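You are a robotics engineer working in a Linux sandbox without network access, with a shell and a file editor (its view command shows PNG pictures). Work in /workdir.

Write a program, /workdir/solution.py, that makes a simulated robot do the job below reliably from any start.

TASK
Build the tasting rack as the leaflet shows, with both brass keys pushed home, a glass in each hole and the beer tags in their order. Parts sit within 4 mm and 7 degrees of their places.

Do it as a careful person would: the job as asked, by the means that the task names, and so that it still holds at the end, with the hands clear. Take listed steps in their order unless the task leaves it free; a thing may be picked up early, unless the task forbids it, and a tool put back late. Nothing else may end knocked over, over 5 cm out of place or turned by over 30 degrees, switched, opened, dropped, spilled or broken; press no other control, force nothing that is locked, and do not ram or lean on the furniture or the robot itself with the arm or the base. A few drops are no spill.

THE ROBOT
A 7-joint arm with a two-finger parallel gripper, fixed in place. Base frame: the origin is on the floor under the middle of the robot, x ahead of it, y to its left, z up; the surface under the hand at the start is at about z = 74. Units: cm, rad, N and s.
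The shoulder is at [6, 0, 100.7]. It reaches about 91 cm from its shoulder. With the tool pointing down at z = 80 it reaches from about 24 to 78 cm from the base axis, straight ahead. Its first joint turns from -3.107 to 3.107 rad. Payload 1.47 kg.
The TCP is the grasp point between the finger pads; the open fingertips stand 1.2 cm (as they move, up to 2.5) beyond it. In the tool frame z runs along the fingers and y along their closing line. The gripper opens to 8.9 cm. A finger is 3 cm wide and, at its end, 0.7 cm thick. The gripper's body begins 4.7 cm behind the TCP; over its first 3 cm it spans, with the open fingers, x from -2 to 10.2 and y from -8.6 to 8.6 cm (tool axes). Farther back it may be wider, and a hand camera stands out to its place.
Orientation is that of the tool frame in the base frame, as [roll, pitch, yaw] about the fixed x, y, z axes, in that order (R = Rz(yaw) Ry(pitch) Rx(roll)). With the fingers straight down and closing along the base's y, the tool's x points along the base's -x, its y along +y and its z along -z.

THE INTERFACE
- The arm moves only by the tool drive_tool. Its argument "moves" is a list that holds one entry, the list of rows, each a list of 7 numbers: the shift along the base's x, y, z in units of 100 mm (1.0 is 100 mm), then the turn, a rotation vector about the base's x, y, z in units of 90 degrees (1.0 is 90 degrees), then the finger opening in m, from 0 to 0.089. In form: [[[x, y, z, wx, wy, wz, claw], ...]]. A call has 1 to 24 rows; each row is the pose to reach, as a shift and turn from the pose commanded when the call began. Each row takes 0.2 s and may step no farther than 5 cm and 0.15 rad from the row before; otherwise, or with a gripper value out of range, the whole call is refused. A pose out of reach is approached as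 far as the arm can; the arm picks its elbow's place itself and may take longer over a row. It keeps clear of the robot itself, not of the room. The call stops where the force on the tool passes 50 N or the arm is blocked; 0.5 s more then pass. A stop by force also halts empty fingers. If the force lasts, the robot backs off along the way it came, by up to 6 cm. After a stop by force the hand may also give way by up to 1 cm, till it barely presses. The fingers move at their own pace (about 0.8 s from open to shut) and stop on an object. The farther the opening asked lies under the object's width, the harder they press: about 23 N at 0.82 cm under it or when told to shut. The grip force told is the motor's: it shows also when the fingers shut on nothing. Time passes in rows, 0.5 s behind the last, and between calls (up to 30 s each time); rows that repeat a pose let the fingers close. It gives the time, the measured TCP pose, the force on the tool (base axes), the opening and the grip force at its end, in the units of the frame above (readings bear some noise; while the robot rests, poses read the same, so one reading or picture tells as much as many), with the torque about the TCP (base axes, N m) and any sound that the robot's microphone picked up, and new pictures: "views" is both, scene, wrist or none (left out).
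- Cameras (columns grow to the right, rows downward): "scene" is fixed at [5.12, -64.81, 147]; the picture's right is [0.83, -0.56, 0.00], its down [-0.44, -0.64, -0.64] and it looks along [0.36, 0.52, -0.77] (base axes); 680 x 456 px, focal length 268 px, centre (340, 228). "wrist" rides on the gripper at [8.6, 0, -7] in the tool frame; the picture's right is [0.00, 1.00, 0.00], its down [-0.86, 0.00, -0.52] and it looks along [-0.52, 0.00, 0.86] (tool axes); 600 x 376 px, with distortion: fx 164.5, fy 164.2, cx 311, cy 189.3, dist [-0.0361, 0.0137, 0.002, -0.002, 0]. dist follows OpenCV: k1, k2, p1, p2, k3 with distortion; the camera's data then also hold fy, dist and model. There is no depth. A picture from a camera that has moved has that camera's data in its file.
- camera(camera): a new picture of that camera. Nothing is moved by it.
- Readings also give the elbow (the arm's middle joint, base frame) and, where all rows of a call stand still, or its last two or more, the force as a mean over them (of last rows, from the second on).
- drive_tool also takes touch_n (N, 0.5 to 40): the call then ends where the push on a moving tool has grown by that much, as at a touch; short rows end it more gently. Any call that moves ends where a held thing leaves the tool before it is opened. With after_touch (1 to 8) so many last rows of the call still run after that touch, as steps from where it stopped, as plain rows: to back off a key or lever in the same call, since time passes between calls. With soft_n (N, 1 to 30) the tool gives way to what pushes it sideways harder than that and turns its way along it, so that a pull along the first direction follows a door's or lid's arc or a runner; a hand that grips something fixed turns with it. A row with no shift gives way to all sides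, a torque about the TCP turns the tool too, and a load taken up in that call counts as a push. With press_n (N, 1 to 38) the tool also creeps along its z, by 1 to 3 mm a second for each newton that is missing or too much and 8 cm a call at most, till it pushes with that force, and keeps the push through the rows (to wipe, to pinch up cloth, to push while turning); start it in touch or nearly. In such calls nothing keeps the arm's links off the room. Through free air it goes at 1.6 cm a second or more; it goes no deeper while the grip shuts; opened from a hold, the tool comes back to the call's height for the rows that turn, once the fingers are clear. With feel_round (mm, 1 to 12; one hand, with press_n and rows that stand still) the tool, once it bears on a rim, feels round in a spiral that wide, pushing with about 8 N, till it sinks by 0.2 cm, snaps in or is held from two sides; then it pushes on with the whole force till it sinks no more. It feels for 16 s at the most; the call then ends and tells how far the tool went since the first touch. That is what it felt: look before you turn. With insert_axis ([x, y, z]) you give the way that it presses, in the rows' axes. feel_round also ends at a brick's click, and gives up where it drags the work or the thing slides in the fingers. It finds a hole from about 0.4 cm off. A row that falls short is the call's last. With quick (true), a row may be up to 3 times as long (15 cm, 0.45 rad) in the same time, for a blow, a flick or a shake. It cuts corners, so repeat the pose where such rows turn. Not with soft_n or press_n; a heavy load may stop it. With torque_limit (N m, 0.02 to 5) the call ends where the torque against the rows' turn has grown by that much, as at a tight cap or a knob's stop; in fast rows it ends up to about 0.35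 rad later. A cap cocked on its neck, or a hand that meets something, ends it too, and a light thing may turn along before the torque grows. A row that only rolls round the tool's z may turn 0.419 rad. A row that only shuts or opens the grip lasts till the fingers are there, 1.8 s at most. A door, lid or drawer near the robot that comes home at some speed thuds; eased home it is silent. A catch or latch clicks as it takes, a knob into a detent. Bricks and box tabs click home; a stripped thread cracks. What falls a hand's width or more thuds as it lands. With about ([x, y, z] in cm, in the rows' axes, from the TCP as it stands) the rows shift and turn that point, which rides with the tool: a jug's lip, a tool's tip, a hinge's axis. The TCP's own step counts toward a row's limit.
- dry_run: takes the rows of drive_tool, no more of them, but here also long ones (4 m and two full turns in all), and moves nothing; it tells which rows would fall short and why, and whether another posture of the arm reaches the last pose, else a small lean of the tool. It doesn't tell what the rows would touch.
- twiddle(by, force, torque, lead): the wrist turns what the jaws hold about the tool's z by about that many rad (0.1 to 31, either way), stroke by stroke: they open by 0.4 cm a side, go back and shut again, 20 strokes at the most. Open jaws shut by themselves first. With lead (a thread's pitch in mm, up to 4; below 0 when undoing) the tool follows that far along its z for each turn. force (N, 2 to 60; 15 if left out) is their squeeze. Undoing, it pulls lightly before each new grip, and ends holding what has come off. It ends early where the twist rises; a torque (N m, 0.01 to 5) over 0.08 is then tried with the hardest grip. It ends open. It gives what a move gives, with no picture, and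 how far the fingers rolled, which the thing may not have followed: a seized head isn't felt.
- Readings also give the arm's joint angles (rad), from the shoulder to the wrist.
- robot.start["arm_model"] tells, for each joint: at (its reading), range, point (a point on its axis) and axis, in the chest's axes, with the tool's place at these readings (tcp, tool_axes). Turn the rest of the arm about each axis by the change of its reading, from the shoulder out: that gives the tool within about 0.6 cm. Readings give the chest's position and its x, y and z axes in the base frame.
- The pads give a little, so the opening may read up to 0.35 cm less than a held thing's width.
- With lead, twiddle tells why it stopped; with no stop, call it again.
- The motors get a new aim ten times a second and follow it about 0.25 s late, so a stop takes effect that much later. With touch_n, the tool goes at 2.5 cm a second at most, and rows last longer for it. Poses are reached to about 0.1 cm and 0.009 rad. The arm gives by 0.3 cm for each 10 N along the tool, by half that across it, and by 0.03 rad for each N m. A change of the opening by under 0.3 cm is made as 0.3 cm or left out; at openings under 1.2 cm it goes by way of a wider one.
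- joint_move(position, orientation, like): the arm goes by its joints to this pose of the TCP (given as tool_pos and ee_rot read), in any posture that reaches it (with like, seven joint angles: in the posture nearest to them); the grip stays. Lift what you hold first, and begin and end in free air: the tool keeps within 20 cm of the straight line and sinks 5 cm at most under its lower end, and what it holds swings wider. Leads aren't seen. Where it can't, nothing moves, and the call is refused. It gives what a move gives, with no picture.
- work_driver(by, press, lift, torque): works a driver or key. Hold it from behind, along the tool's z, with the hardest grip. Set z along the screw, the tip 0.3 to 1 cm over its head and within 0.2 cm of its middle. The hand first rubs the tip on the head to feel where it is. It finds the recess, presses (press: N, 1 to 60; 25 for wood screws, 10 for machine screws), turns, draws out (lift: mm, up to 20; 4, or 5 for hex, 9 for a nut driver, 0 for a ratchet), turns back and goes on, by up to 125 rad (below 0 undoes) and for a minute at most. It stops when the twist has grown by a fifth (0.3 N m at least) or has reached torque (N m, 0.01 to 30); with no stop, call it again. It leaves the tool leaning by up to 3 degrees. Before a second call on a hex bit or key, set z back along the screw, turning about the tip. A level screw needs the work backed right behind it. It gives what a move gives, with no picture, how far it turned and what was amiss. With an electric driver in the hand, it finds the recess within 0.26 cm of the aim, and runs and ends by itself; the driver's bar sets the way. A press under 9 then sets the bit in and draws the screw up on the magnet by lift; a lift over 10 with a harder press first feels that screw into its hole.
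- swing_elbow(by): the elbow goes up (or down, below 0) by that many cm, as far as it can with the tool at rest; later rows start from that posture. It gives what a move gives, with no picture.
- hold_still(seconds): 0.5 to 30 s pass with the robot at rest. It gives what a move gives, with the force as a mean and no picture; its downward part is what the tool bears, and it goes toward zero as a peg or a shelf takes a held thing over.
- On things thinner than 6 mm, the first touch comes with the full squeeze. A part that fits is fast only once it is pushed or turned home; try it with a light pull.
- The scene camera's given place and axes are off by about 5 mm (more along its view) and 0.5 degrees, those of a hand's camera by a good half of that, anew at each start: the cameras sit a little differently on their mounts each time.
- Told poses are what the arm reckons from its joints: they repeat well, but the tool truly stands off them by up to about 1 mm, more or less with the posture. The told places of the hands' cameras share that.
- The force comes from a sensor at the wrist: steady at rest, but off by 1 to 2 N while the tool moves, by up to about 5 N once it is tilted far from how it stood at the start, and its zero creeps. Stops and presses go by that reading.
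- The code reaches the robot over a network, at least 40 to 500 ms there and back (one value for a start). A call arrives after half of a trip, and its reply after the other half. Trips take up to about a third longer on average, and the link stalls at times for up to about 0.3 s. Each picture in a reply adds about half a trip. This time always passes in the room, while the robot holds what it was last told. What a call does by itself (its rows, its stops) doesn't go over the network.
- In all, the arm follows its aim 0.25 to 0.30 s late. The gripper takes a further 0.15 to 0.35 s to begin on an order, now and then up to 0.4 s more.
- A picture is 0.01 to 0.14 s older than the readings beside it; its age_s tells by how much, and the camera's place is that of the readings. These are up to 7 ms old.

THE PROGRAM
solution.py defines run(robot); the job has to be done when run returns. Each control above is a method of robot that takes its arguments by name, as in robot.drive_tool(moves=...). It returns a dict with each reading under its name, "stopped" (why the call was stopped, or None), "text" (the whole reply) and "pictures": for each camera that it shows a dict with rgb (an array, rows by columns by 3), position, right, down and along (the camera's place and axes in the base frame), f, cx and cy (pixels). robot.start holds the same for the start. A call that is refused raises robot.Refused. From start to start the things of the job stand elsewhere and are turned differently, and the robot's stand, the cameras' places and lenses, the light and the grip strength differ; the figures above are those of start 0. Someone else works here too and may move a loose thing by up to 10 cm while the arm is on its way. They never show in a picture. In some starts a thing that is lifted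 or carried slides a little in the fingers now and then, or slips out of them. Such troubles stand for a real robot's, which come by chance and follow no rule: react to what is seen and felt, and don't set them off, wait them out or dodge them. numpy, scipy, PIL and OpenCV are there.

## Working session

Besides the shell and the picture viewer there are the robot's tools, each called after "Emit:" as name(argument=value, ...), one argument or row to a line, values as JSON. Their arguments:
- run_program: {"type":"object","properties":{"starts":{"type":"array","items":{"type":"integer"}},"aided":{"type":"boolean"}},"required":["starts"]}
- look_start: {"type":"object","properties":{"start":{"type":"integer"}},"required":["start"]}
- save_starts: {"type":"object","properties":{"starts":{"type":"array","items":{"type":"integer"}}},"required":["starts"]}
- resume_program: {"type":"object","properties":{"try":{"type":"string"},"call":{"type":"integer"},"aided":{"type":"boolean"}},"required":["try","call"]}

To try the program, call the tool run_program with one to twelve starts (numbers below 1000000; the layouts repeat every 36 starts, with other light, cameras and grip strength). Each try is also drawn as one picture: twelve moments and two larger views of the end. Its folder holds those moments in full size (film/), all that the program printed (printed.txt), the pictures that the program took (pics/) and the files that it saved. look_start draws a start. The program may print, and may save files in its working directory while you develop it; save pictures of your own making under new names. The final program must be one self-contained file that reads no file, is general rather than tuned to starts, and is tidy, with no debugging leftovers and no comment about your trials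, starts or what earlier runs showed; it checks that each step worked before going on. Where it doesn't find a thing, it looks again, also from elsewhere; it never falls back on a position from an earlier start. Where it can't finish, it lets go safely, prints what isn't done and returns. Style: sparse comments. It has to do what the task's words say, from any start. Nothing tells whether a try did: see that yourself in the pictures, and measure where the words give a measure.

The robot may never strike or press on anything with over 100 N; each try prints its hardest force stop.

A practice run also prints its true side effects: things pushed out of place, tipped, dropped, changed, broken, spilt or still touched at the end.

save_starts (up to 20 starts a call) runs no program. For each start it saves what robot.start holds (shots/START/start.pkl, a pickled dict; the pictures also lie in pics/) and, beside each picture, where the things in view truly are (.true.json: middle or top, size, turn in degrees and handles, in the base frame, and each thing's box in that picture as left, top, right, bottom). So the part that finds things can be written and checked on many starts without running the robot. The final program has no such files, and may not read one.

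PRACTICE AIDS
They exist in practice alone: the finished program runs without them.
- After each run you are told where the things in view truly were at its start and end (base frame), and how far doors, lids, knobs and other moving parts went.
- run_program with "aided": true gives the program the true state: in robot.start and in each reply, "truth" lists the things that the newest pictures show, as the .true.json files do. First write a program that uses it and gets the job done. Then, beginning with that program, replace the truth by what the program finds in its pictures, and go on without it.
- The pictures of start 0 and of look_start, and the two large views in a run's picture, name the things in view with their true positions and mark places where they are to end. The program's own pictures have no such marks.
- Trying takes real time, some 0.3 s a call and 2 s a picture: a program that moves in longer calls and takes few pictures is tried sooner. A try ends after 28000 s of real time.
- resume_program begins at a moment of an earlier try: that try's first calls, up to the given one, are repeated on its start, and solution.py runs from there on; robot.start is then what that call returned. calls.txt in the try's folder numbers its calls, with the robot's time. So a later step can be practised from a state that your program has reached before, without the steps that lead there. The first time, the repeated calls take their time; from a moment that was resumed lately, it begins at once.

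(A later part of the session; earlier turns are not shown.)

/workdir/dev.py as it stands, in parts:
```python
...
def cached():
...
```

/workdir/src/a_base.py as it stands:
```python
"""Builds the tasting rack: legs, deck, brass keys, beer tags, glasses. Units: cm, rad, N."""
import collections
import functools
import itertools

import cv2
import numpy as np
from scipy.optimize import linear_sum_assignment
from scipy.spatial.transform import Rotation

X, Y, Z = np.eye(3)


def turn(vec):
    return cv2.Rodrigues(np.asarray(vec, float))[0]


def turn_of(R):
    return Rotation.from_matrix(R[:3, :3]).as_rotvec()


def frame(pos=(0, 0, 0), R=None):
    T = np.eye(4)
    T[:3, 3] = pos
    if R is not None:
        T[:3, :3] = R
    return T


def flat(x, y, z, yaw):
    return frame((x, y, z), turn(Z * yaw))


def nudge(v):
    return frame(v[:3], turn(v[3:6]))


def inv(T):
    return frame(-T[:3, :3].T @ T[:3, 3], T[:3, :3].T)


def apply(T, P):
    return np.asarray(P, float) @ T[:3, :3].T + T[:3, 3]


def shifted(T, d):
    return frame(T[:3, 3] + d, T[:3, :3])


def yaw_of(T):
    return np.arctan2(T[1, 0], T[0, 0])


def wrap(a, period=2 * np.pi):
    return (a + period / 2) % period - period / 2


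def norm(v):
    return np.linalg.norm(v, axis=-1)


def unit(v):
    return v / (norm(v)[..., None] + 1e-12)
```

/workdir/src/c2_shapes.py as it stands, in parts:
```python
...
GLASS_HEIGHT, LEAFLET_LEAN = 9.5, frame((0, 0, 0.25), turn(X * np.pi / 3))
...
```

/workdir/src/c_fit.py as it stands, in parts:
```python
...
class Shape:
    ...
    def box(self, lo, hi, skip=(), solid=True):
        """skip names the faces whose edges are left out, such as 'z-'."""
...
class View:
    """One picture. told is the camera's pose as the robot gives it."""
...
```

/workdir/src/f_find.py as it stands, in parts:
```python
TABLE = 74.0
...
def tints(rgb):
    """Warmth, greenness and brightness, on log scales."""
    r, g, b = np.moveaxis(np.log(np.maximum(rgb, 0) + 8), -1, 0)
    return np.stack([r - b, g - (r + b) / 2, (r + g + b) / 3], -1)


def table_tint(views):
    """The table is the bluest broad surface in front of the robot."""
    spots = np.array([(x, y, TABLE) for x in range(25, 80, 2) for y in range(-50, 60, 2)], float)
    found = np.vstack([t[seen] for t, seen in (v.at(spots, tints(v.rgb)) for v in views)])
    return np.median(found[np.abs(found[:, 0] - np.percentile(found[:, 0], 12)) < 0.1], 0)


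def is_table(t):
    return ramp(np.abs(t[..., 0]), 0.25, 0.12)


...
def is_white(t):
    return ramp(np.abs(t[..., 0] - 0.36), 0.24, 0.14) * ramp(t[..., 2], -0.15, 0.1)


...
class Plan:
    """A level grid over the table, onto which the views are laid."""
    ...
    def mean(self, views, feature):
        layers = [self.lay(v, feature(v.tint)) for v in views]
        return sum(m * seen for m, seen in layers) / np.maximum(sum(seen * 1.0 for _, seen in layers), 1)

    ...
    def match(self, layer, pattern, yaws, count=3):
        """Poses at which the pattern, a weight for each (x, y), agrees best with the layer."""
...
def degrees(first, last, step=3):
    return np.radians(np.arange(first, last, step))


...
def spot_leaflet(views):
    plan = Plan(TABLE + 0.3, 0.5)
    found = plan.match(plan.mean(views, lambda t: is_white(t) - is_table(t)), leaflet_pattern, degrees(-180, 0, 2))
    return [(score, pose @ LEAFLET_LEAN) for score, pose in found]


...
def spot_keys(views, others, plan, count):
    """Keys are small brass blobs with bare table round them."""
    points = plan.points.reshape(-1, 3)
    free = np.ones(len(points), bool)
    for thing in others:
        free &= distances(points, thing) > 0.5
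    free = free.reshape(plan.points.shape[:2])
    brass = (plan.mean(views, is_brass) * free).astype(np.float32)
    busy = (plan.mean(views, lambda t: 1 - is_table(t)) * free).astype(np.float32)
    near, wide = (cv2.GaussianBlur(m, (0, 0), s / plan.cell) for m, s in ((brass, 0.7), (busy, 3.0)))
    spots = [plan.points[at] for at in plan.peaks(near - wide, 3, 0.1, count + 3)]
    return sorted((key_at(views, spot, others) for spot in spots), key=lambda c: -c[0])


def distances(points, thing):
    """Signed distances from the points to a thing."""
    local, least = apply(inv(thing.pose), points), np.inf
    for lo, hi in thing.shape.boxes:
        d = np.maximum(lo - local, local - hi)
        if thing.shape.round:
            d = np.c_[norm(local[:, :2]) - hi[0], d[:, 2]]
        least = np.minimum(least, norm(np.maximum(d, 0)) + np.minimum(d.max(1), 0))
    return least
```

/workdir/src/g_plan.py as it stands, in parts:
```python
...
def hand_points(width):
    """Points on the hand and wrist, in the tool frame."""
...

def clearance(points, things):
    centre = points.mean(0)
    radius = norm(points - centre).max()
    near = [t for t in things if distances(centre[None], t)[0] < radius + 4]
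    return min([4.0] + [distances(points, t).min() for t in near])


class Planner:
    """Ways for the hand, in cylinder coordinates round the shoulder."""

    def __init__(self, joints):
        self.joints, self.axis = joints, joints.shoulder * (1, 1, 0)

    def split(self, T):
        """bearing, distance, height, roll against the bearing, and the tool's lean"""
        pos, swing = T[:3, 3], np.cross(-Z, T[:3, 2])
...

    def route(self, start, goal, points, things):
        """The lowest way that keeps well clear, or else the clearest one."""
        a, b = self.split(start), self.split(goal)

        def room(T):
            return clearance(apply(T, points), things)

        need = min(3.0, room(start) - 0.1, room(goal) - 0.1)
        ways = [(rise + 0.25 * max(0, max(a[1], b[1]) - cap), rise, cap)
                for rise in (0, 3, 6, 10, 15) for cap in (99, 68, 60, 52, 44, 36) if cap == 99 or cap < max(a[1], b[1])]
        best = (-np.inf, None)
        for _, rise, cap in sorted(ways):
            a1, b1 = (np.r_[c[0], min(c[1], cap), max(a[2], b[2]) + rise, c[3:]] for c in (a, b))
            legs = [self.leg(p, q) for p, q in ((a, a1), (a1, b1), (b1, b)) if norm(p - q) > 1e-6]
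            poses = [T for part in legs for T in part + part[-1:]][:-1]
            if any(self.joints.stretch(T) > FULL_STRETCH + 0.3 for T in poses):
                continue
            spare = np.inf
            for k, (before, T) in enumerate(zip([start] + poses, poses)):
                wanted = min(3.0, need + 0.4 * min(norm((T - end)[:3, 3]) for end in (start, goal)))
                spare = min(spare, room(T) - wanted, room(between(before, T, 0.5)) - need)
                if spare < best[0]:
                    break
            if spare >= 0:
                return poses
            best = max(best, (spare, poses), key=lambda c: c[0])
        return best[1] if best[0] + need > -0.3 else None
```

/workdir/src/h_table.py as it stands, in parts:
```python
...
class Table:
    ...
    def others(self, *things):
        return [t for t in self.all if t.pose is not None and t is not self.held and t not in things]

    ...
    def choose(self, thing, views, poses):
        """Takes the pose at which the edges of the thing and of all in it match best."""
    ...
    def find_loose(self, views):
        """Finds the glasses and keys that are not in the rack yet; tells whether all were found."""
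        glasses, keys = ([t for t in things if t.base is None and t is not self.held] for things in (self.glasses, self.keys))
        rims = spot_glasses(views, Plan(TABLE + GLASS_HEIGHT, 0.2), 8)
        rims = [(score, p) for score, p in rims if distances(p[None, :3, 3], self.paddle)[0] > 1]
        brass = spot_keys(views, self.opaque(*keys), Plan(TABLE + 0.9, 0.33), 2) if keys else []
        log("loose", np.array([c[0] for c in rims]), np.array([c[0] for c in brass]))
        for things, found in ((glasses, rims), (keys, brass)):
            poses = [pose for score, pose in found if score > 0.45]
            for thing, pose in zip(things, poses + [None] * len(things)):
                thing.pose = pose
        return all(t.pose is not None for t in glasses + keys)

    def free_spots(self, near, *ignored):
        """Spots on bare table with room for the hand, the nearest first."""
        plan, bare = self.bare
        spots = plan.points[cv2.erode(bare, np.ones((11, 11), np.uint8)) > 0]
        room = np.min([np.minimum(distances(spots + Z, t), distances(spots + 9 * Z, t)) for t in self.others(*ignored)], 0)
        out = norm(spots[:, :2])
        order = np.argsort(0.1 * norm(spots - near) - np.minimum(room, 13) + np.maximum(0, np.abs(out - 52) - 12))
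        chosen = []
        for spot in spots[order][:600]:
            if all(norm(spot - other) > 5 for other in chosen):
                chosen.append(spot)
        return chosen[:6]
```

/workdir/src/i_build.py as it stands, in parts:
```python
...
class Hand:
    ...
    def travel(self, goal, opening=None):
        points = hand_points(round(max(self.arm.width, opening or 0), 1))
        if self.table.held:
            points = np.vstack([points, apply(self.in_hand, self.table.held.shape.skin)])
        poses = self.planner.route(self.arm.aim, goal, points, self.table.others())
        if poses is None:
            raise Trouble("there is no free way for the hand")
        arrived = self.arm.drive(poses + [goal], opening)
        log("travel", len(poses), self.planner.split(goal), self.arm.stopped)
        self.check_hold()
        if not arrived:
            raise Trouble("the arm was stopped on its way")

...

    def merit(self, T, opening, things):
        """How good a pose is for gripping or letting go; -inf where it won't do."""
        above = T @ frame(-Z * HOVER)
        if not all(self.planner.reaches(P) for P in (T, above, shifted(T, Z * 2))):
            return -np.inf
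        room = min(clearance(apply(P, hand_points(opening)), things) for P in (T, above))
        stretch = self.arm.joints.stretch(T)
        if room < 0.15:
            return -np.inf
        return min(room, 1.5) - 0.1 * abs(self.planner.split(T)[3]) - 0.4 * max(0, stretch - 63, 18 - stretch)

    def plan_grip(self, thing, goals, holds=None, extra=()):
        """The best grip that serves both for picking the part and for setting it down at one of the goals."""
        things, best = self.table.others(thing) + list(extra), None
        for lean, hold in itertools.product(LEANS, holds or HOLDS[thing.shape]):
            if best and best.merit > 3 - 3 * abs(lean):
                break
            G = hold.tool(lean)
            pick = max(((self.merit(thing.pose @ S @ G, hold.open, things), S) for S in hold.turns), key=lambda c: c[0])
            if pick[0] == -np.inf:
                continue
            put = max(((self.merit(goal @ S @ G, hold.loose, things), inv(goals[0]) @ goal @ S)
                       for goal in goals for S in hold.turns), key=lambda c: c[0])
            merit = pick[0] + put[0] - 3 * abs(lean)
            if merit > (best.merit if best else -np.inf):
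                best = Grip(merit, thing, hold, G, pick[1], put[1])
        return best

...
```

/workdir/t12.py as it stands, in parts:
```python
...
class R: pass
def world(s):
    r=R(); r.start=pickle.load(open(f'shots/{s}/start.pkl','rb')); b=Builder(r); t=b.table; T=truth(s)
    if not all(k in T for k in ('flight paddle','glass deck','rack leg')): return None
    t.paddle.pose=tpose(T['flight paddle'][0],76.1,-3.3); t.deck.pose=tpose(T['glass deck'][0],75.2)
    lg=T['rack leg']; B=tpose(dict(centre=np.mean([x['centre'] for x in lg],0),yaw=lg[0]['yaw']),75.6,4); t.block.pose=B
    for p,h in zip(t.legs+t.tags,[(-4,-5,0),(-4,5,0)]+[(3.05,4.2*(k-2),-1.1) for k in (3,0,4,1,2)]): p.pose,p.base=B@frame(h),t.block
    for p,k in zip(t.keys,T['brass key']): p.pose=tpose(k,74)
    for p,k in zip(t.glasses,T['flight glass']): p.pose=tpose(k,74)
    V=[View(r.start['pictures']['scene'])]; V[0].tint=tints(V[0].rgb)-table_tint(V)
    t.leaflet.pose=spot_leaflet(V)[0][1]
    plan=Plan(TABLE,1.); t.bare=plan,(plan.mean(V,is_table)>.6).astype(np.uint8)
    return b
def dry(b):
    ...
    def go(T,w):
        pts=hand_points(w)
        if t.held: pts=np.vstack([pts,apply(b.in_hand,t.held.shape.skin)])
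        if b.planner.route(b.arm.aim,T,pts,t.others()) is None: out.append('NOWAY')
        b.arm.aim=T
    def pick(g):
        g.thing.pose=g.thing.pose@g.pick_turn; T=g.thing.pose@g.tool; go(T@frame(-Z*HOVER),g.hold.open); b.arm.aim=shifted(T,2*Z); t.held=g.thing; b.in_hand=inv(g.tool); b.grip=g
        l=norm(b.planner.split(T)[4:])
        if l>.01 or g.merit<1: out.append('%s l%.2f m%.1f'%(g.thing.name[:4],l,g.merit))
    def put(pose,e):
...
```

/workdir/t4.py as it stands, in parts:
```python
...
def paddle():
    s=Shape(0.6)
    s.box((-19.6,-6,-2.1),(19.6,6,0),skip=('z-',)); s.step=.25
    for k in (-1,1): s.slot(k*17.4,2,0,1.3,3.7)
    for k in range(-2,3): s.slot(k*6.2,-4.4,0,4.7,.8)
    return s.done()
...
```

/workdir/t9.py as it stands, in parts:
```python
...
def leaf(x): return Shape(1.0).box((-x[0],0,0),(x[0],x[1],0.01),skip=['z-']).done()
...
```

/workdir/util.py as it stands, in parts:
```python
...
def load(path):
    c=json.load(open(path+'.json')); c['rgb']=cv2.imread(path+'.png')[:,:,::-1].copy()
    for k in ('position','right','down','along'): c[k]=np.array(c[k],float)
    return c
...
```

```bash
cd /workdir && wc -l src/*; cat v/o1 v/o2; top -bn1 | head -12
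```

```text
   63 src/a_base.py
   20 src/b_parts.py
   55 src/c2_shapes.py
  209 src/c_fit.py
   49 src/d_kin.py
   88 src/e_arm.py
  219 src/f_find.py
   83 src/g_plan.py
  124 src/h_table.py
  387 src/i_build.py
 1297 total
0 leaf -0,17 ['key l0.00 m0.7', 'pils l0.00 m0.9', 'whea l0.00 m0.9', 'pale l0.00 m0.8', 'ambe l0.00 m0.9', 'stou l0.00 m0.9'] 72s
1 leaf -29,31 ['TROUBLE a key cannot be reached'] 4s
2 leaf 3,-19 ['key l0.60 m0.4', 'fetch', 'key l0.15 m0.1', 'pils l0.00 m0.8', 'whea l0.00 m0.8', 'pale l0.00 m0.8', 'ambe l0.00 m0.8', 'stou l0.00 m0.8', 'glas l0.60 m1.2', 'glas l0.15 m2.5'] 59s
3 leaf -2,12 ['key l0.15 m1.1', 'key l0.85 m-0.3', 'pils l0.00 m0.8', 'whea l0.00 m0.8', 'pale l0.00 m0.8', 'ambe l0.00 m0.8', 'stou l0.00 m0.8', 'glas l0.15 m2.4'] 66s
4 leaf 8,13 ['key l0.30 m0.8', 'pils l0.00 m0.8', 'whea l0.00 m0.8', 'TROUBLE the pale ale tag cannot be gripped'] 21s
5 leaf -10,15 ['TROUBLE a key cannot be reached'] 2s
6 leaf 8,14 ['key l0.15 m2.4', 'fetch', 'pils l0.00 m0.7', 'whea l0.00 m0.8', 'pale l0.00 m0.8', 'ambe l0.00 m0.8', 'stou l0.00 m0.8', 'glas l0.60 m1.1', 'glas l0.30 m2.0'] 70s
7 leaf -3,12 ['deck l0.15 m2.2', 'key l0.00 m0.3', 'pils l0.00 m0.8', 'whea l0.00 m0.8', 'pale l0.00 m0.8', 'ambe l0.00 m0.8', 'stou l0.00 m0.8', 'glas l0.60 m1.1'] 72s
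8 leaf -0,16 ['key l0.15 m2.5', 'fetch', 'key l0.00 m0.4', 'pils l0.00 m0.8', 'whea l0.00 m0.8', 'pale l0.00 m0.8', 'ambe l0.00 m0.8', 'stou l0.00 m0.8'] 67s
9 leaf 6,14 ['key l0.30 m1.7', 'fetch', 'pils l0.00 m0.8', 'whea l0.00 m0.8', 'pale l0.00 m0.8', 'ambe l0.00 m0.8', 'stou l0.00 m0.8'] 69s
10 leaf 2,17 ['key l0.00 m1.0', 'pils l0.00 m0.8', 'whea l0.00 m0.8', 'pale l0.00 m0.8', 'ambe l0.00 m0.8', 'stou l0.00 m0.8', 'glas l0.60 m1.1', 'NOWAY', 'glas l0.15 m2.4'] 75s
18 leaf 3,-17 ['key l0.85 m-0.5', 'fetch', 'TROUBLE a key cannot be reached'] 7s
19 leaf 9,15 ['pils l0.00 m0.8', 'whea l0.00 m0.8', 'pale l0.00 m0.8', 'ambe l0.00 m0.8', 'stou l0.00 m0.8', 'glas l0.45 m1.5', 'glas l0.15 m2.4'] 68s
20 leaf -60,4 ['deck l0.15 m2.2', 'key l0.15 m1.0', 'key l0.00 m0.3', 'pils l0.00 m0.8', 'whea l0.00 m0.8', 'pale l0.00 m0.8', 'ambe l0.00 m0.8', 'stou l0.00 m0.8', 'glas l0.60 m1.1', 'glas l0.15 m2.4', 'glas l0.15 m2.4'] 67s
21 leaf 2,11 ['pils l0.00 m0.9', 'whea l0.00 m0.9', 'pale l0.00 m0.8', 'ambe l0.00 m0.9', 'stou l0.00 m0.9'] 63s
22 leaf 18,-13 ['pils l0.00 m0.9', 'whea l0.00 m0.9', 'pale l0.00 m0.8', 'ambe l0.00 m0.8', 'stou l0.00 m0.8', 'glas l0.30 m2.0'] 74s
23 leaf -37,27 ['TROUBLE a key cannot be reached'] 1s
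24 leaf 4,14 ['key l0.15 m0.7', 'key l0.85 m-0.4', 'pils l0.00 m0.8', 'whea l0.00 m0.8', 'pale l0.00 m0.8', 'ambe l0.00 m0.7', 'stou l0.00 m0.8'] 62s
25 leaf 2,-12 ['key l0.15 m2.2', 'fetch', 'leg l0.15 m2.4', 'key l0.15 m1.0', 'pils l0.00 m0.8', 'whea l0.00 m0.9', 'pale l0.00 m0.8', 'ambe l0.00 m0.8', 'stou l0.00 m0.8', 'glas l0.30 m2.0'] 76s
26 leaf -12,16 ['pils l0.00 m0.8', 'whea l0.00 m0.8', 'pale l0.00 m0.8', 'ambe l0.00 m0.8', 'stou l0.00 m0.8'] 54s
27 leaf -12,15 ['key l0.15 m1.7', 'fetch', 'pils l0.00 m0.8', 'whea l0.00 m0.8', 'pale l0.00 m0.8', 'ambe l0.00 m0.8', 'stou l0.00 m0.8', 'glas l0.45 m1.6'] 72s
28 leaf -0,10 ['leg l0.15 m2.4', 'pils l0.00 m0.8', 'whea l0.00 m0.9', 'pale l0.00 m0.8', 'TROUBLE the amber tag cannot be gripped'] 32s
top - 10:57:03 up  1:15,  0 users,  load average: 2.20, 1.85, 1.14
Tasks: 84 total, 3 running, 81 sleep, 0 d-sleep, 0 stopped, 0 zombie
%Cpu(s): 95.9 us,  2.0 sy,  0.0 ni,  0.0 id,  0.0 wa,  0.0 hi,  0.0 si,  2.0 st 
MiB Mem :   3984.7 total,   3381.5 free,    497.7 used,    324.0 buff/cache     
MiB Swap:      0.0 total,      0.0 free,      0.0 used.   3487.0 avail Mem 

  PID USER      PR  NI    VIRT    RES    SHR S  %CPU  %MEM     TIME+ COMMAND
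 2443 agent     20   0  533792 141012  56216 R  94.9   3.5   9:45.48 python3.13
 2440 agent     20   0  534280 141308  56020 R  90.4   3.5   9:47.93 python3.13
  442 root      20   0   35208  29524   5584 S   4.5   0.7   1:19.36 python3.13
    1 root      10 -10   67560  13364   9928 S   0.0   0.3   0:43.32 process_a+
    2 root      20   0       0      0      0 S   0.0   0.0   0:00.00 kthreadd
```

```bash
cd /workdir && pkill -f t12.py; python3 - <<'EOF'
s=open('src/g_plan.py').read()
a=s.index('def clearance'); b=s.index('class Planner')
s=s[:a]+'''class Cloud:
    """Points that move with the tool, sorted into coarse cells."""

    def __init__(self, points):
        cells, index = np.unique(np.round(points / 3), axis=0, return_inverse=True)
        self.points, self.centres, self.index = points, cells * 3, index.ravel()


@functools.lru_cache(None)
def hand_cloud(width):
    return Cloud(hand_points(width))


'''+s[b:]
s=s.replace('''    def route(self, start, goal, points, things):''','''    def route(self, start, goal, cloud, obstacles):''').replace("return clearance(apply(T, points), things)","return obstacles.clearance(T, cloud, 3.2)")
open('src/g_plan.py','w').write(s)
s=open('src/f_find.py').read()
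a=s.index('def distances(')
s=s[:a]+'''class Obstacles:
    """The boxes of some things, for measuring distances to them."""

    def __init__(self, things):
        rows = [(inv(t.pose), lo, hi, t.shape.round) for t in things for lo, hi in t.shape.boxes]
        self.back, self.lo, self.hi, self.round = (np.array(column) for column in zip(*rows))

    def distances(self, points, boxes=slice(None)):
        """Signed distances, a row for each box."""
        back, hi, cylinder = self.back[boxes], self.hi[boxes, :, None], self.round[boxes]
        local = back[:, :3, :3] @ points.T + back[:, :3, 3:]
        d = np.maximum(self.lo[boxes, :, None] - local, local - hi)
        d[cylinder, 0], d[cylinder, 1] = np.hypot(local[cylinder, 0], local[cylinder, 1]) - hi[cylinder, 0], -9
        return np.sqrt((np.maximum(d, 0) ** 2).sum(1)) + np.minimum(d.max(1), 0)

    def nearest(self, points):
        return self.distances(points).min(0)

    def clearance(self, T, cloud, most):
        near = self.distances(apply(T, cloud.centres)) < most + 2.6
        if not near.any():
            return most
        return min(most, self.distances(apply(T, cloud.points[near.any(0)[cloud.index]]), near.any(1)).min())
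'''
s=s.replace('''    points = plan.points.reshape(-1, 3)
    free = np.ones(len(points), bool)
    for thing in others:
        free &= distances(points, thing) > 0.5
    free = free.reshape(plan.points.shape[:2])
''','''    obstacles = Obstacles(others)
    free = np.array([obstacles.nearest(row) > 0.5 for row in plan.points])
''')
open('src/f_find.py','w').write(s)
s=open('src/h_table.py').read()
s=s.replace("distances(p[None, :3, 3], self.paddle)[0] > 1","Obstacles([self.paddle]).nearest(p[None, :3, 3])[0] > 1")
s=s.replace('''        room = np.min([np.minimum(distances(spots + Z, t), distances(spots + 9 * Z, t)) for t in self.others(*ignored)], 0)
''','''        obstacles = Obstacles(self.others(*ignored))
        room = np.minimum(obstacles.nearest(spots + Z), obstacles.nearest(spots + 9 * Z))
''')
open('src/h_table.py','w').write(s)
s=open('src/i_build.py').read()
s=s.replace("self.planner.route(self.arm.aim, goal, points, self.table.others())","self.planner.route(self.arm.aim, goal, Cloud(points), Obstacles(self.table.others()))")
s=s.replace("def merit(self, T, opening, things):","def merit(self, T, opening, obstacles):")
s=s.replace("room = min(clearance(apply(P, hand_points(opening)), things) for P in (T, above))","room = min(obstacles.clearance(P, hand_cloud(opening), 1.5) for P in (T, above))")
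s=s.replace("return min(room, 1.5) - 0.1","return room - 0.1")
s=s.replace("things, best = self.table.others(thing) + list(extra), None","things, best = Obstacles(self.table.others(thing) + list(extra)), None")
open('src/i_build.py','w').write(s)
s=open('src/a_base.py').read()
s=s.replace("return np.linalg.norm(v, axis=-1)","return np.sqrt(np.square(v).sum(-1))")
open('src/a_base.py','w').write(s)
s=open('t12.py').read()
s=s.replace("b.planner.route(b.arm.aim,T,pts,t.others())","b.planner.route(b.arm.aim,T,Cloud(pts),Obstacles(t.others()))")
s=s.replace('''    t.leaflet.pose=spot_leaflet(V)[0][1]
''','''    t.leaflet.pose=leaf(s,t,r,V)
''').replace('''def world(s):''','''def leaf(s,t,r,V):
    f=f'v/leaf{s}.npy'
    if os.path.exists(f): return np.load(f)
    if os.path.exists(f'runs/008_start{s}'):
        W=cached()[s][0][1:6]
    else:
        w=View(r.start['pictures']['wrist'],8.9); w.tint=tints(w.rgb)-table_tint([w]); W=V+[w]
    plan=Plan(TABLE+.3,.5); c=plan.match(plan.mean(W,lambda t:is_white(t)-is_table(t)),leaflet_pattern,degrees(-180,0,2),8)
    ok=t.choose(t.leaflet,W,[p@LEAFLET_LEAN for _,p in c if norm((p-t.paddle.pose)[:3,3])<26]); print(s,'leaflet',ok)
    np.save(f,t.leaflet.pose); return t.leaflet.pose
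def world(s):''')
s=s.replace("if l>.01 or g.merit<1:","if l>.01 or g.merit<.6:")
open('t12.py','w').write(s)
EOF
export OMP_NUM_THREADS=1 OPENBLAS_NUM_THREADS=1; timeout 200 python3 -m cProfile -s cumtime t12.py 0 2>&1 | head -40 | cut -c1-150
```

```text
0 leaflet True
0 leaf -2,18 [] 11s
         1755567 function calls (1737974 primitive calls) in 21.132 seconds

   Ordered by: cumulative time

   ncalls  tottime  percall  cumtime  percall filename:lineno(function)
    521/1    0.100    0.000   21.140   21.140 {built-in method builtins.exec}
        1    0.001    0.001   21.140   21.140 t12.py:1(<module>)
        1    0.000    0.000   11.334   11.334 t12.py:27(dry)
        1    0.000    0.000   11.333   11.333 <string>:363(build)
       15    0.001    0.000   10.684    0.712 <string>:334(fill)
       30    0.004    0.000    8.711    0.290 t12.py:29(go)
       30    0.098    0.003    8.574    0.286 <string>:63(route)
        1    0.035    0.035    7.492    7.492 t12.py:15(world)
        1    0.133    0.133    7.343    7.343 t12.py:5(leaf)
       15    0.001    0.000    6.456    0.430 t12.py:40(ins)
       15    0.001    0.000    6.455    0.430 t12.py:38(put)
       71    0.015    0.000    5.853    0.082 __init__.py:1(<module>)
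     8156    0.353    0.000    5.781    0.001 <string>:226(clearance)
        1    0.465    0.465    5.461    5.461 <string>:97(cached)
     7014    0.016    0.000    4.890    0.001 <string>:67(room)
    13507    3.916    0.000    4.644    0.000 <string>:215(distances)
      134    1.847    0.014    3.347    0.025 <string>:10(tints)
       19    0.007    0.000    2.600    0.137 <string>:79(plan_grip)
6058/5667    0.013    0.000    2.456    0.000 {built-in method builtins.max}
      604    0.028    0.000    2.402    0.004 <string>:68(merit)
     3477    0.211    0.000    2.398    0.001 <string>:15(between)
        1    0.001    0.001    2.300    2.300 <string>:1(<module>)
       15    0.001    0.000    2.272    0.151 t12.py:34(pick)
    628/6    0.013    0.000    2.069    0.345 <frozen importlib._bootstrap>:1349(_find_and_load)
    626/6    0.009    0.000    2.069    0.345 <frozen importlib._bootstrap>:1304(_find_and_load_unlocked)
    599/7    0.007    0.000    2.066    0.295 <frozen importlib._bootstrap>:911(_load_unlocked)
    489/7    0.005    0.000    2.065    0.295 <frozen importlib._bootstrap_external>:1017(exec_module)
  1471/14    0.008    0.000    2.058    0.147 <frozen importlib._bootstrap>:480(_call_with_frames_removed)
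       95    0.000    0.000    1.956    0.021 {built-in method builtins.next}
       30    0.000    0.000    1.952    0.065 <string>:339(<genexpr>)
     3477    0.528    0.000    1.709    0.000 <string>:18(turn_of)
     1046    1.499    0.001    1.503    0.001 shape_base.py:380(stack)
  645/525    0.004    0.000    1.470    0.003 {built-in method builtins.all}
```

```bash
cd /workdir && cat build.sh && wc -l src/* && cat src/a_base.py src/b_parts.py src/c2_shapes.py src/d_kin.py src/e_arm.py
```

```text
#!/bin/bash
cd /workdir
SRC="src/a_base.py src/b_parts.py src/c_fit.py src/c2_shapes.py src/d_kin.py src/e_arm.py src/f_find.py src/g_plan.py src/h_table.py src/i_build.py"
if [ "$1" = final ]; then cat $SRC | grep -v -E '^\s*log\(' > solution.py
else cat $SRC devlog.py $1 > solution.py; fi
python3 -c "import solution" && wc -l solution.py
   63 src/a_base.py
   20 src/b_parts.py
   55 src/c2_shapes.py
  209 src/c_fit.py
   49 src/d_kin.py
   88 src/e_arm.py
  230 src/f_find.py
   89 src/g_plan.py
  125 src/h_table.py
  387 src/i_build.py
 1315 total
"""Builds the tasting rack: legs, deck, brass keys, beer tags, glasses. Units: cm, rad, N."""
import collections
import functools
import itertools

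import cv2
import numpy as np
from scipy.optimize import linear_sum_assignment
from scipy.spatial.transform import Rotation

X, Y, Z = np.eye(3)


def turn(vec):
    return cv2.Rodrigues(np.asarray(vec, float))[0]


def turn_of(R):
    return Rotation.from_matrix(R[:3, :3]).as_rotvec()


def frame(pos=(0, 0, 0), R=None):
    T = np.eye(4)
    T[:3, 3] = pos
    if R is not None:
        T[:3, :3] = R
    return T


def flat(x, y, z, yaw):
    return frame((x, y, z), turn(Z * yaw))


def nudge(v):
    return frame(v[:3], turn(v[3:6]))


def inv(T):
    return frame(-T[:3, :3].T @ T[:3, 3], T[:3, :3].T)


def apply(T, P):
    return np.asarray(P, float) @ T[:3, :3].T + T[:3, 3]


def shifted(T, d):
    return frame(T[:3, 3] + d, T[:3, :3])


def yaw_of(T):
    return np.arctan2(T[1, 0], T[0, 0])


def wrap(a, period=2 * np.pi):
    return (a + period / 2) % period - period / 2


def norm(v):
    return np.sqrt(np.square(v).sum(-1))


def unit(v):
    return v / (norm(v)[..., None] + 1e-12)

PIXEL_SHIFT = 0.0
MOUNT = frame((8.62, 0, -6.97), np.array([[0, -0.8554, -0.5179], [1, 0, 0], [0, -0.5179, 0.8554]]))


def tip_depth(width):
    """How far the fingertips stand beyond the TCP; they swing on 5.5 cm links."""
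    return np.sqrt(5.5 ** 2 - (width / 2 - 0.9) ** 2) - 3.0


def hand_outline(width):
    """Convex pieces of the hand, in the tool frame, that cover it in the wrist picture."""
    tip, half = tip_depth(width), width / 2
    pieces = [[(x, y, z) for x in (-3.6, 3.6) for y in (-6.2, 6.2) for z in (-4.4, -7.5)]]
    for s in (-1, 1):
        knuckle = [(x, s * (half + y), tip - 4.4) for x in (-1.9, 1.9) for y in (-0.3, 2.6)]
        pieces.append(knuckle + [(x, s * (half + y), tip + z) for x, z in ((-1.9, -1), (1.9, -1), (-1.3, .35), (1.3, .35))
                                 for y in (-0.3, 1.1)])
        pieces.append(knuckle + [(x, s * y, -7.2) for x in (-1.9, 1.9) for y in (3, half + 5)])
    return [np.array(p, float) for p in pieces]


def paddle_shape():
    s = Shape(0.6).box((-19.6, -6, -2.1), (19.6, 6, 0), skip=["z-"])
    s.boxes.append(np.array([(19.6, -1.9, -2.1), (26.2, 1.9, 0)]))
    s.step = 0.25
    for x in (-LEG_X, LEG_X):
        s.slot(x, ROW_Y, 0, 1.3, 3.7)
    for x in PLACES_X:
        s.slot(x, TAG_Y, 0, 4.7, 0.8)
    return s.done()


def deck_shape():
    s = Shape(0.6).box((-19.8, -3, -1.2), (19.8, 3, 0), skip=["z-"])
    s.step = 0.25
    for x in (-LEG_X, LEG_X):
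        s.slot(x, 0, 0, 1.34, 3.1)
    s.step = 0.5
    for x in PLACES_X:
        s.ring(x, 0, 0, 2.44)
    return s.done()


def leg_shape():
    s = Shape(0.2).box((-0.6, -2.8, 0), (0.6, 2.8, 3.8))
    s.box((-0.6, -1.5, 3.8), (0.6, 1.5, 7.1), skip=["z-", "z+"])
    s.boxes += [np.array([(-0.45, -1.35, 7.1), (0.45, 1.35, 7.55)]), np.array([(-0.6, -1.8, -1.05), (0.6, 1.8, 0)])]
    return s.done()


def key_shape():
    s = Shape(0.12).box((0.35, -0.7, 0), (1.75, 0.7, 1.9))
    s.box((-1.45, -0.4, 0), (0.35, 0.4, 0.8), skip=["x-", "x+"])
    s.boxes[-1][0, 0] = -1.75
    return s.done()


def glass_shape():
    s = Shape(0.4).ring(0, 0, GLASS_HEIGHT, 2.5)
    s.boxes, s.round = [np.array([(-2.6, -2.6, 0), (2.6, 2.6, GLASS_HEIGHT)])], True
    return s.done()


def leaflet_shape():
    s = Shape(1.0).box((-21, 0, 0), (21, 26, 0.01), skip=["z-", "y+"])
    s.boxes = [np.array([(-21, 0, -0.6), (21, 31, 0)])]
    return s.done()


LEG_X, ROW_Y, TAG_Y, PLACES_X = 17.4, 2.0, -4.4, 6.2 * np.arange(-2, 3)
GLASS_HEIGHT, LEAFLET_LEAN = 9.5, frame((0, 0, 0.25), turn(X * np.pi / 3))
PADDLE, DECK, LEG, KEY, GLASS, LEAFLET = paddle_shape(), deck_shape(), leg_shape(), key_shape(), glass_shape(), leaflet_shape()
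BLOCK = Shape(0.6).box((-7, -10, -1.6), (7, 10, 0), skip=["z-"]).done()
TAG = Shape(0.15).box((-2.3, -0.35, 0), (2.3, 0.35, 4.2)).done()


class Kinematics:
    """The arm's joints, for telling what is in reach with the elbow up."""

    def __init__(self, start):
        model = start["arm_model"]
        chest = frame(start["chest position"], np.array(start["chest axes"]).T)
        self.at, self.range = np.array(model["at"]), np.array(model["range"])
        self.points = apply(chest, model["point"])
        self.axes = unit(np.array(model["axis"]) @ chest[:3, :3].T)
        self.tool = chest @ frame(model["tcp"], Rotation.from_matrix(np.array(model["tool_axes"]).T).as_matrix())
        self.shoulder = self.points[1]

    def forward(self, q):
        T, points, axes = np.eye(4), np.zeros((7, 3)), np.zeros((7, 3))
        for k in range(7):
            points[k], axes[k] = apply(T, self.points[k]), T[:3, :3] @ self.axes[k]
            R = turn(self.axes[k] * (q[k] - self.at[k]))
            T = T @ frame(self.points[k] - R @ self.points[k], R)
        return T @ self.tool, points, axes

    def bearing(self, p):
        return np.arctan2(p[1] - self.shoulder[1], p[0] - self.shoulder[0])

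    def distance(self, p):
        return norm(np.asarray(p)[:2] - self.shoulder[:2])

    def stretch(self, T):
        """The distance from shoulder to wrist that a tool pose asks for."""
        flange = T[:3, 3] - 24.7 * T[:3, 2] - self.shoulder
        return norm(flange - 7.6 * unit(flange - (flange @ T[:3, 2]) * T[:3, 2]))

    def solve(self, goal):
        """Joint angles that reach the pose with room to spare, or None."""
        heading = self.bearing(goal[:3, 3] - 20 * goal[:3, 2])
        q = np.array([heading, 0.5, 0, 1.8, 0, 0.8, wrap(heading - yaw_of(goal))])
        use = [0, 1, 3, 4, 5, 6]
        for _ in range(30):
            T, points, axes = self.forward(q)
            miss = np.r_[(goal - T)[:3, 3] / 30, turn_of(goal @ inv(T))]
            if norm(miss) < 1e-3:
                q[6] = wrap(q[6])
                roomy = (q > self.range[:, 0] + 0.08).all() and (q < self.range[:, 1] - 0.08).all()
                return q if roomy and q[5] > 0.1 and q[3] > 0.6 else None
            J = np.r_[np.cross(axes, T[:3, 3] - points).T / 30, axes.T][:, use]
            dq = J.T @ np.linalg.solve(J @ J.T + 2e-3 * np.eye(6), miss)
            q[use] += dq / max(1, np.abs(dq).max() / 0.4)
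        return None

DOWN = np.diag([1.0, -1, -1])
MAX_WIDTH = 8.9


class Trouble(Exception):
    """A step did not work out."""


def downward(pos, heading, lean=0.0):
    """Tool pose with the camera on the heading's side and the fingers leaning that way."""
    return frame(pos, turn(Z * heading) @ turn(-Y * lean) @ DOWN)


def between(A, B, s):
    return frame(A[:3, 3] + s * (B - A)[:3, 3], turn(s * turn_of(B @ inv(A))) @ A[:3, :3])


def gap(A, B):
    return norm((A - B)[:3, 3]), norm(turn_of(A @ inv(B)))


class Arm:
    """Moves by absolute poses. aim is the commanded pose, tool the measured one."""

    def __init__(self, robot):
        self.robot, self.joints, self.offset = robot, Kinematics(robot.start), np.eye(4)
        self.note(robot.start)
        self.aim, self.aim_known, self.opening = self.tool, False, min(self.width, MAX_WIDTH)

    def note(self, reply):
        self.reply, self.stopped, self.width = reply, reply["stopped"], reply["gripper_width"]
        self.reading = frame(reply["tool_pos"], Rotation.from_euler("xyz", reply["ee_rot"]).as_matrix())
        self.tool = frame((self.reading + self.offset)[:3, 3], (self.offset @ self.reading)[:3, :3])
        self.force, self.angles = np.array(reply["wrist_force"]), np.array(reply["joint angles"])

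    def drive(self, poses, opening=None, **options):
        """Runs through the poses; tells whether it got to the last one."""
        if opening is not None:
            self.opening = float(np.clip(opening, 0, MAX_WIDTH))
        for first in range(0, len(poses), 24):
            part, start = poses[first:first + 24], self.aim
            rows = [[*(T - start)[:3, 3] / 10, *turn_of(T @ inv(start)) / (np.pi / 2), self.opening / 100] for T in part]
            self.note(self.robot.drive_tool(moves=[np.array(rows).tolist()], **options))
            self.aim = part[-1]
            if self.stopped:
                line = [between(a, b, s) for a, b in zip([start] + part, part) for s in np.linspace(0, 1, 21)]
                self.aim = min(line, key=lambda T: np.dot(gap(T, self.tool), (1, 10)))
            off = gap(self.aim, self.tool)
            if off[0] > 0.6 or off[1] > 0.05 or "press_n" in options or "soft_n" in options:
                self.aim, self.aim_known = self.tool, False
            if self.stopped or off[0] > 1.5:
                return False
        return True

    def move(self, goal, step=4.0, opening=None, wait=0, **options):
        far, angle = gap(self.aim, goal)
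        count = int(max(1, np.ceil(far / step), np.ceil(angle / 0.14)))
        poses = [between(self.aim, goal, k / count) for k in range(1, count + 1)]
        return self.drive(poses + [goal] * wait, opening, **options)

    def shift(self, d, step=4.0, **options):
        return self.move(shifted(self.aim, d), step, **options)

    def grip(self, opening):
        self.drive([self.aim], opening)

    def settle(self, goal):
        """Goes to a pose by the joints, which puts the elbow up and fixes the commanded pose."""
        angles = self.joints.solve(goal)
        if angles is None:
            return False
        try:
            self.note(self.robot.joint_move(position=goal[:3, 3].tolist(), like=angles.tolist(),
                                            orientation=Rotation.from_matrix(goal[:3, :3]).as_euler("xyz").tolist()))
        except self.robot.Refused:
            return False
        self.aim_known = not self.stopped
        self.aim = goal if self.aim_known else self.tool
        return self.aim_known

    def picture(self):
        """A wrist picture; its pose is finer than the tool's reading, and so corrects it."""
        view = View(self.robot.camera(camera="wrist")["pictures"]["wrist"], self.width)
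        self.tool = view.told @ inv(MOUNT)
        self.offset = frame((self.tool - self.reading)[:3, 3], (self.tool @ inv(self.reading))[:3, :3])
        self.aim, self.aim_known = between(self.aim, self.tool, 0.6 if self.aim_known else 1), True
        return view
```

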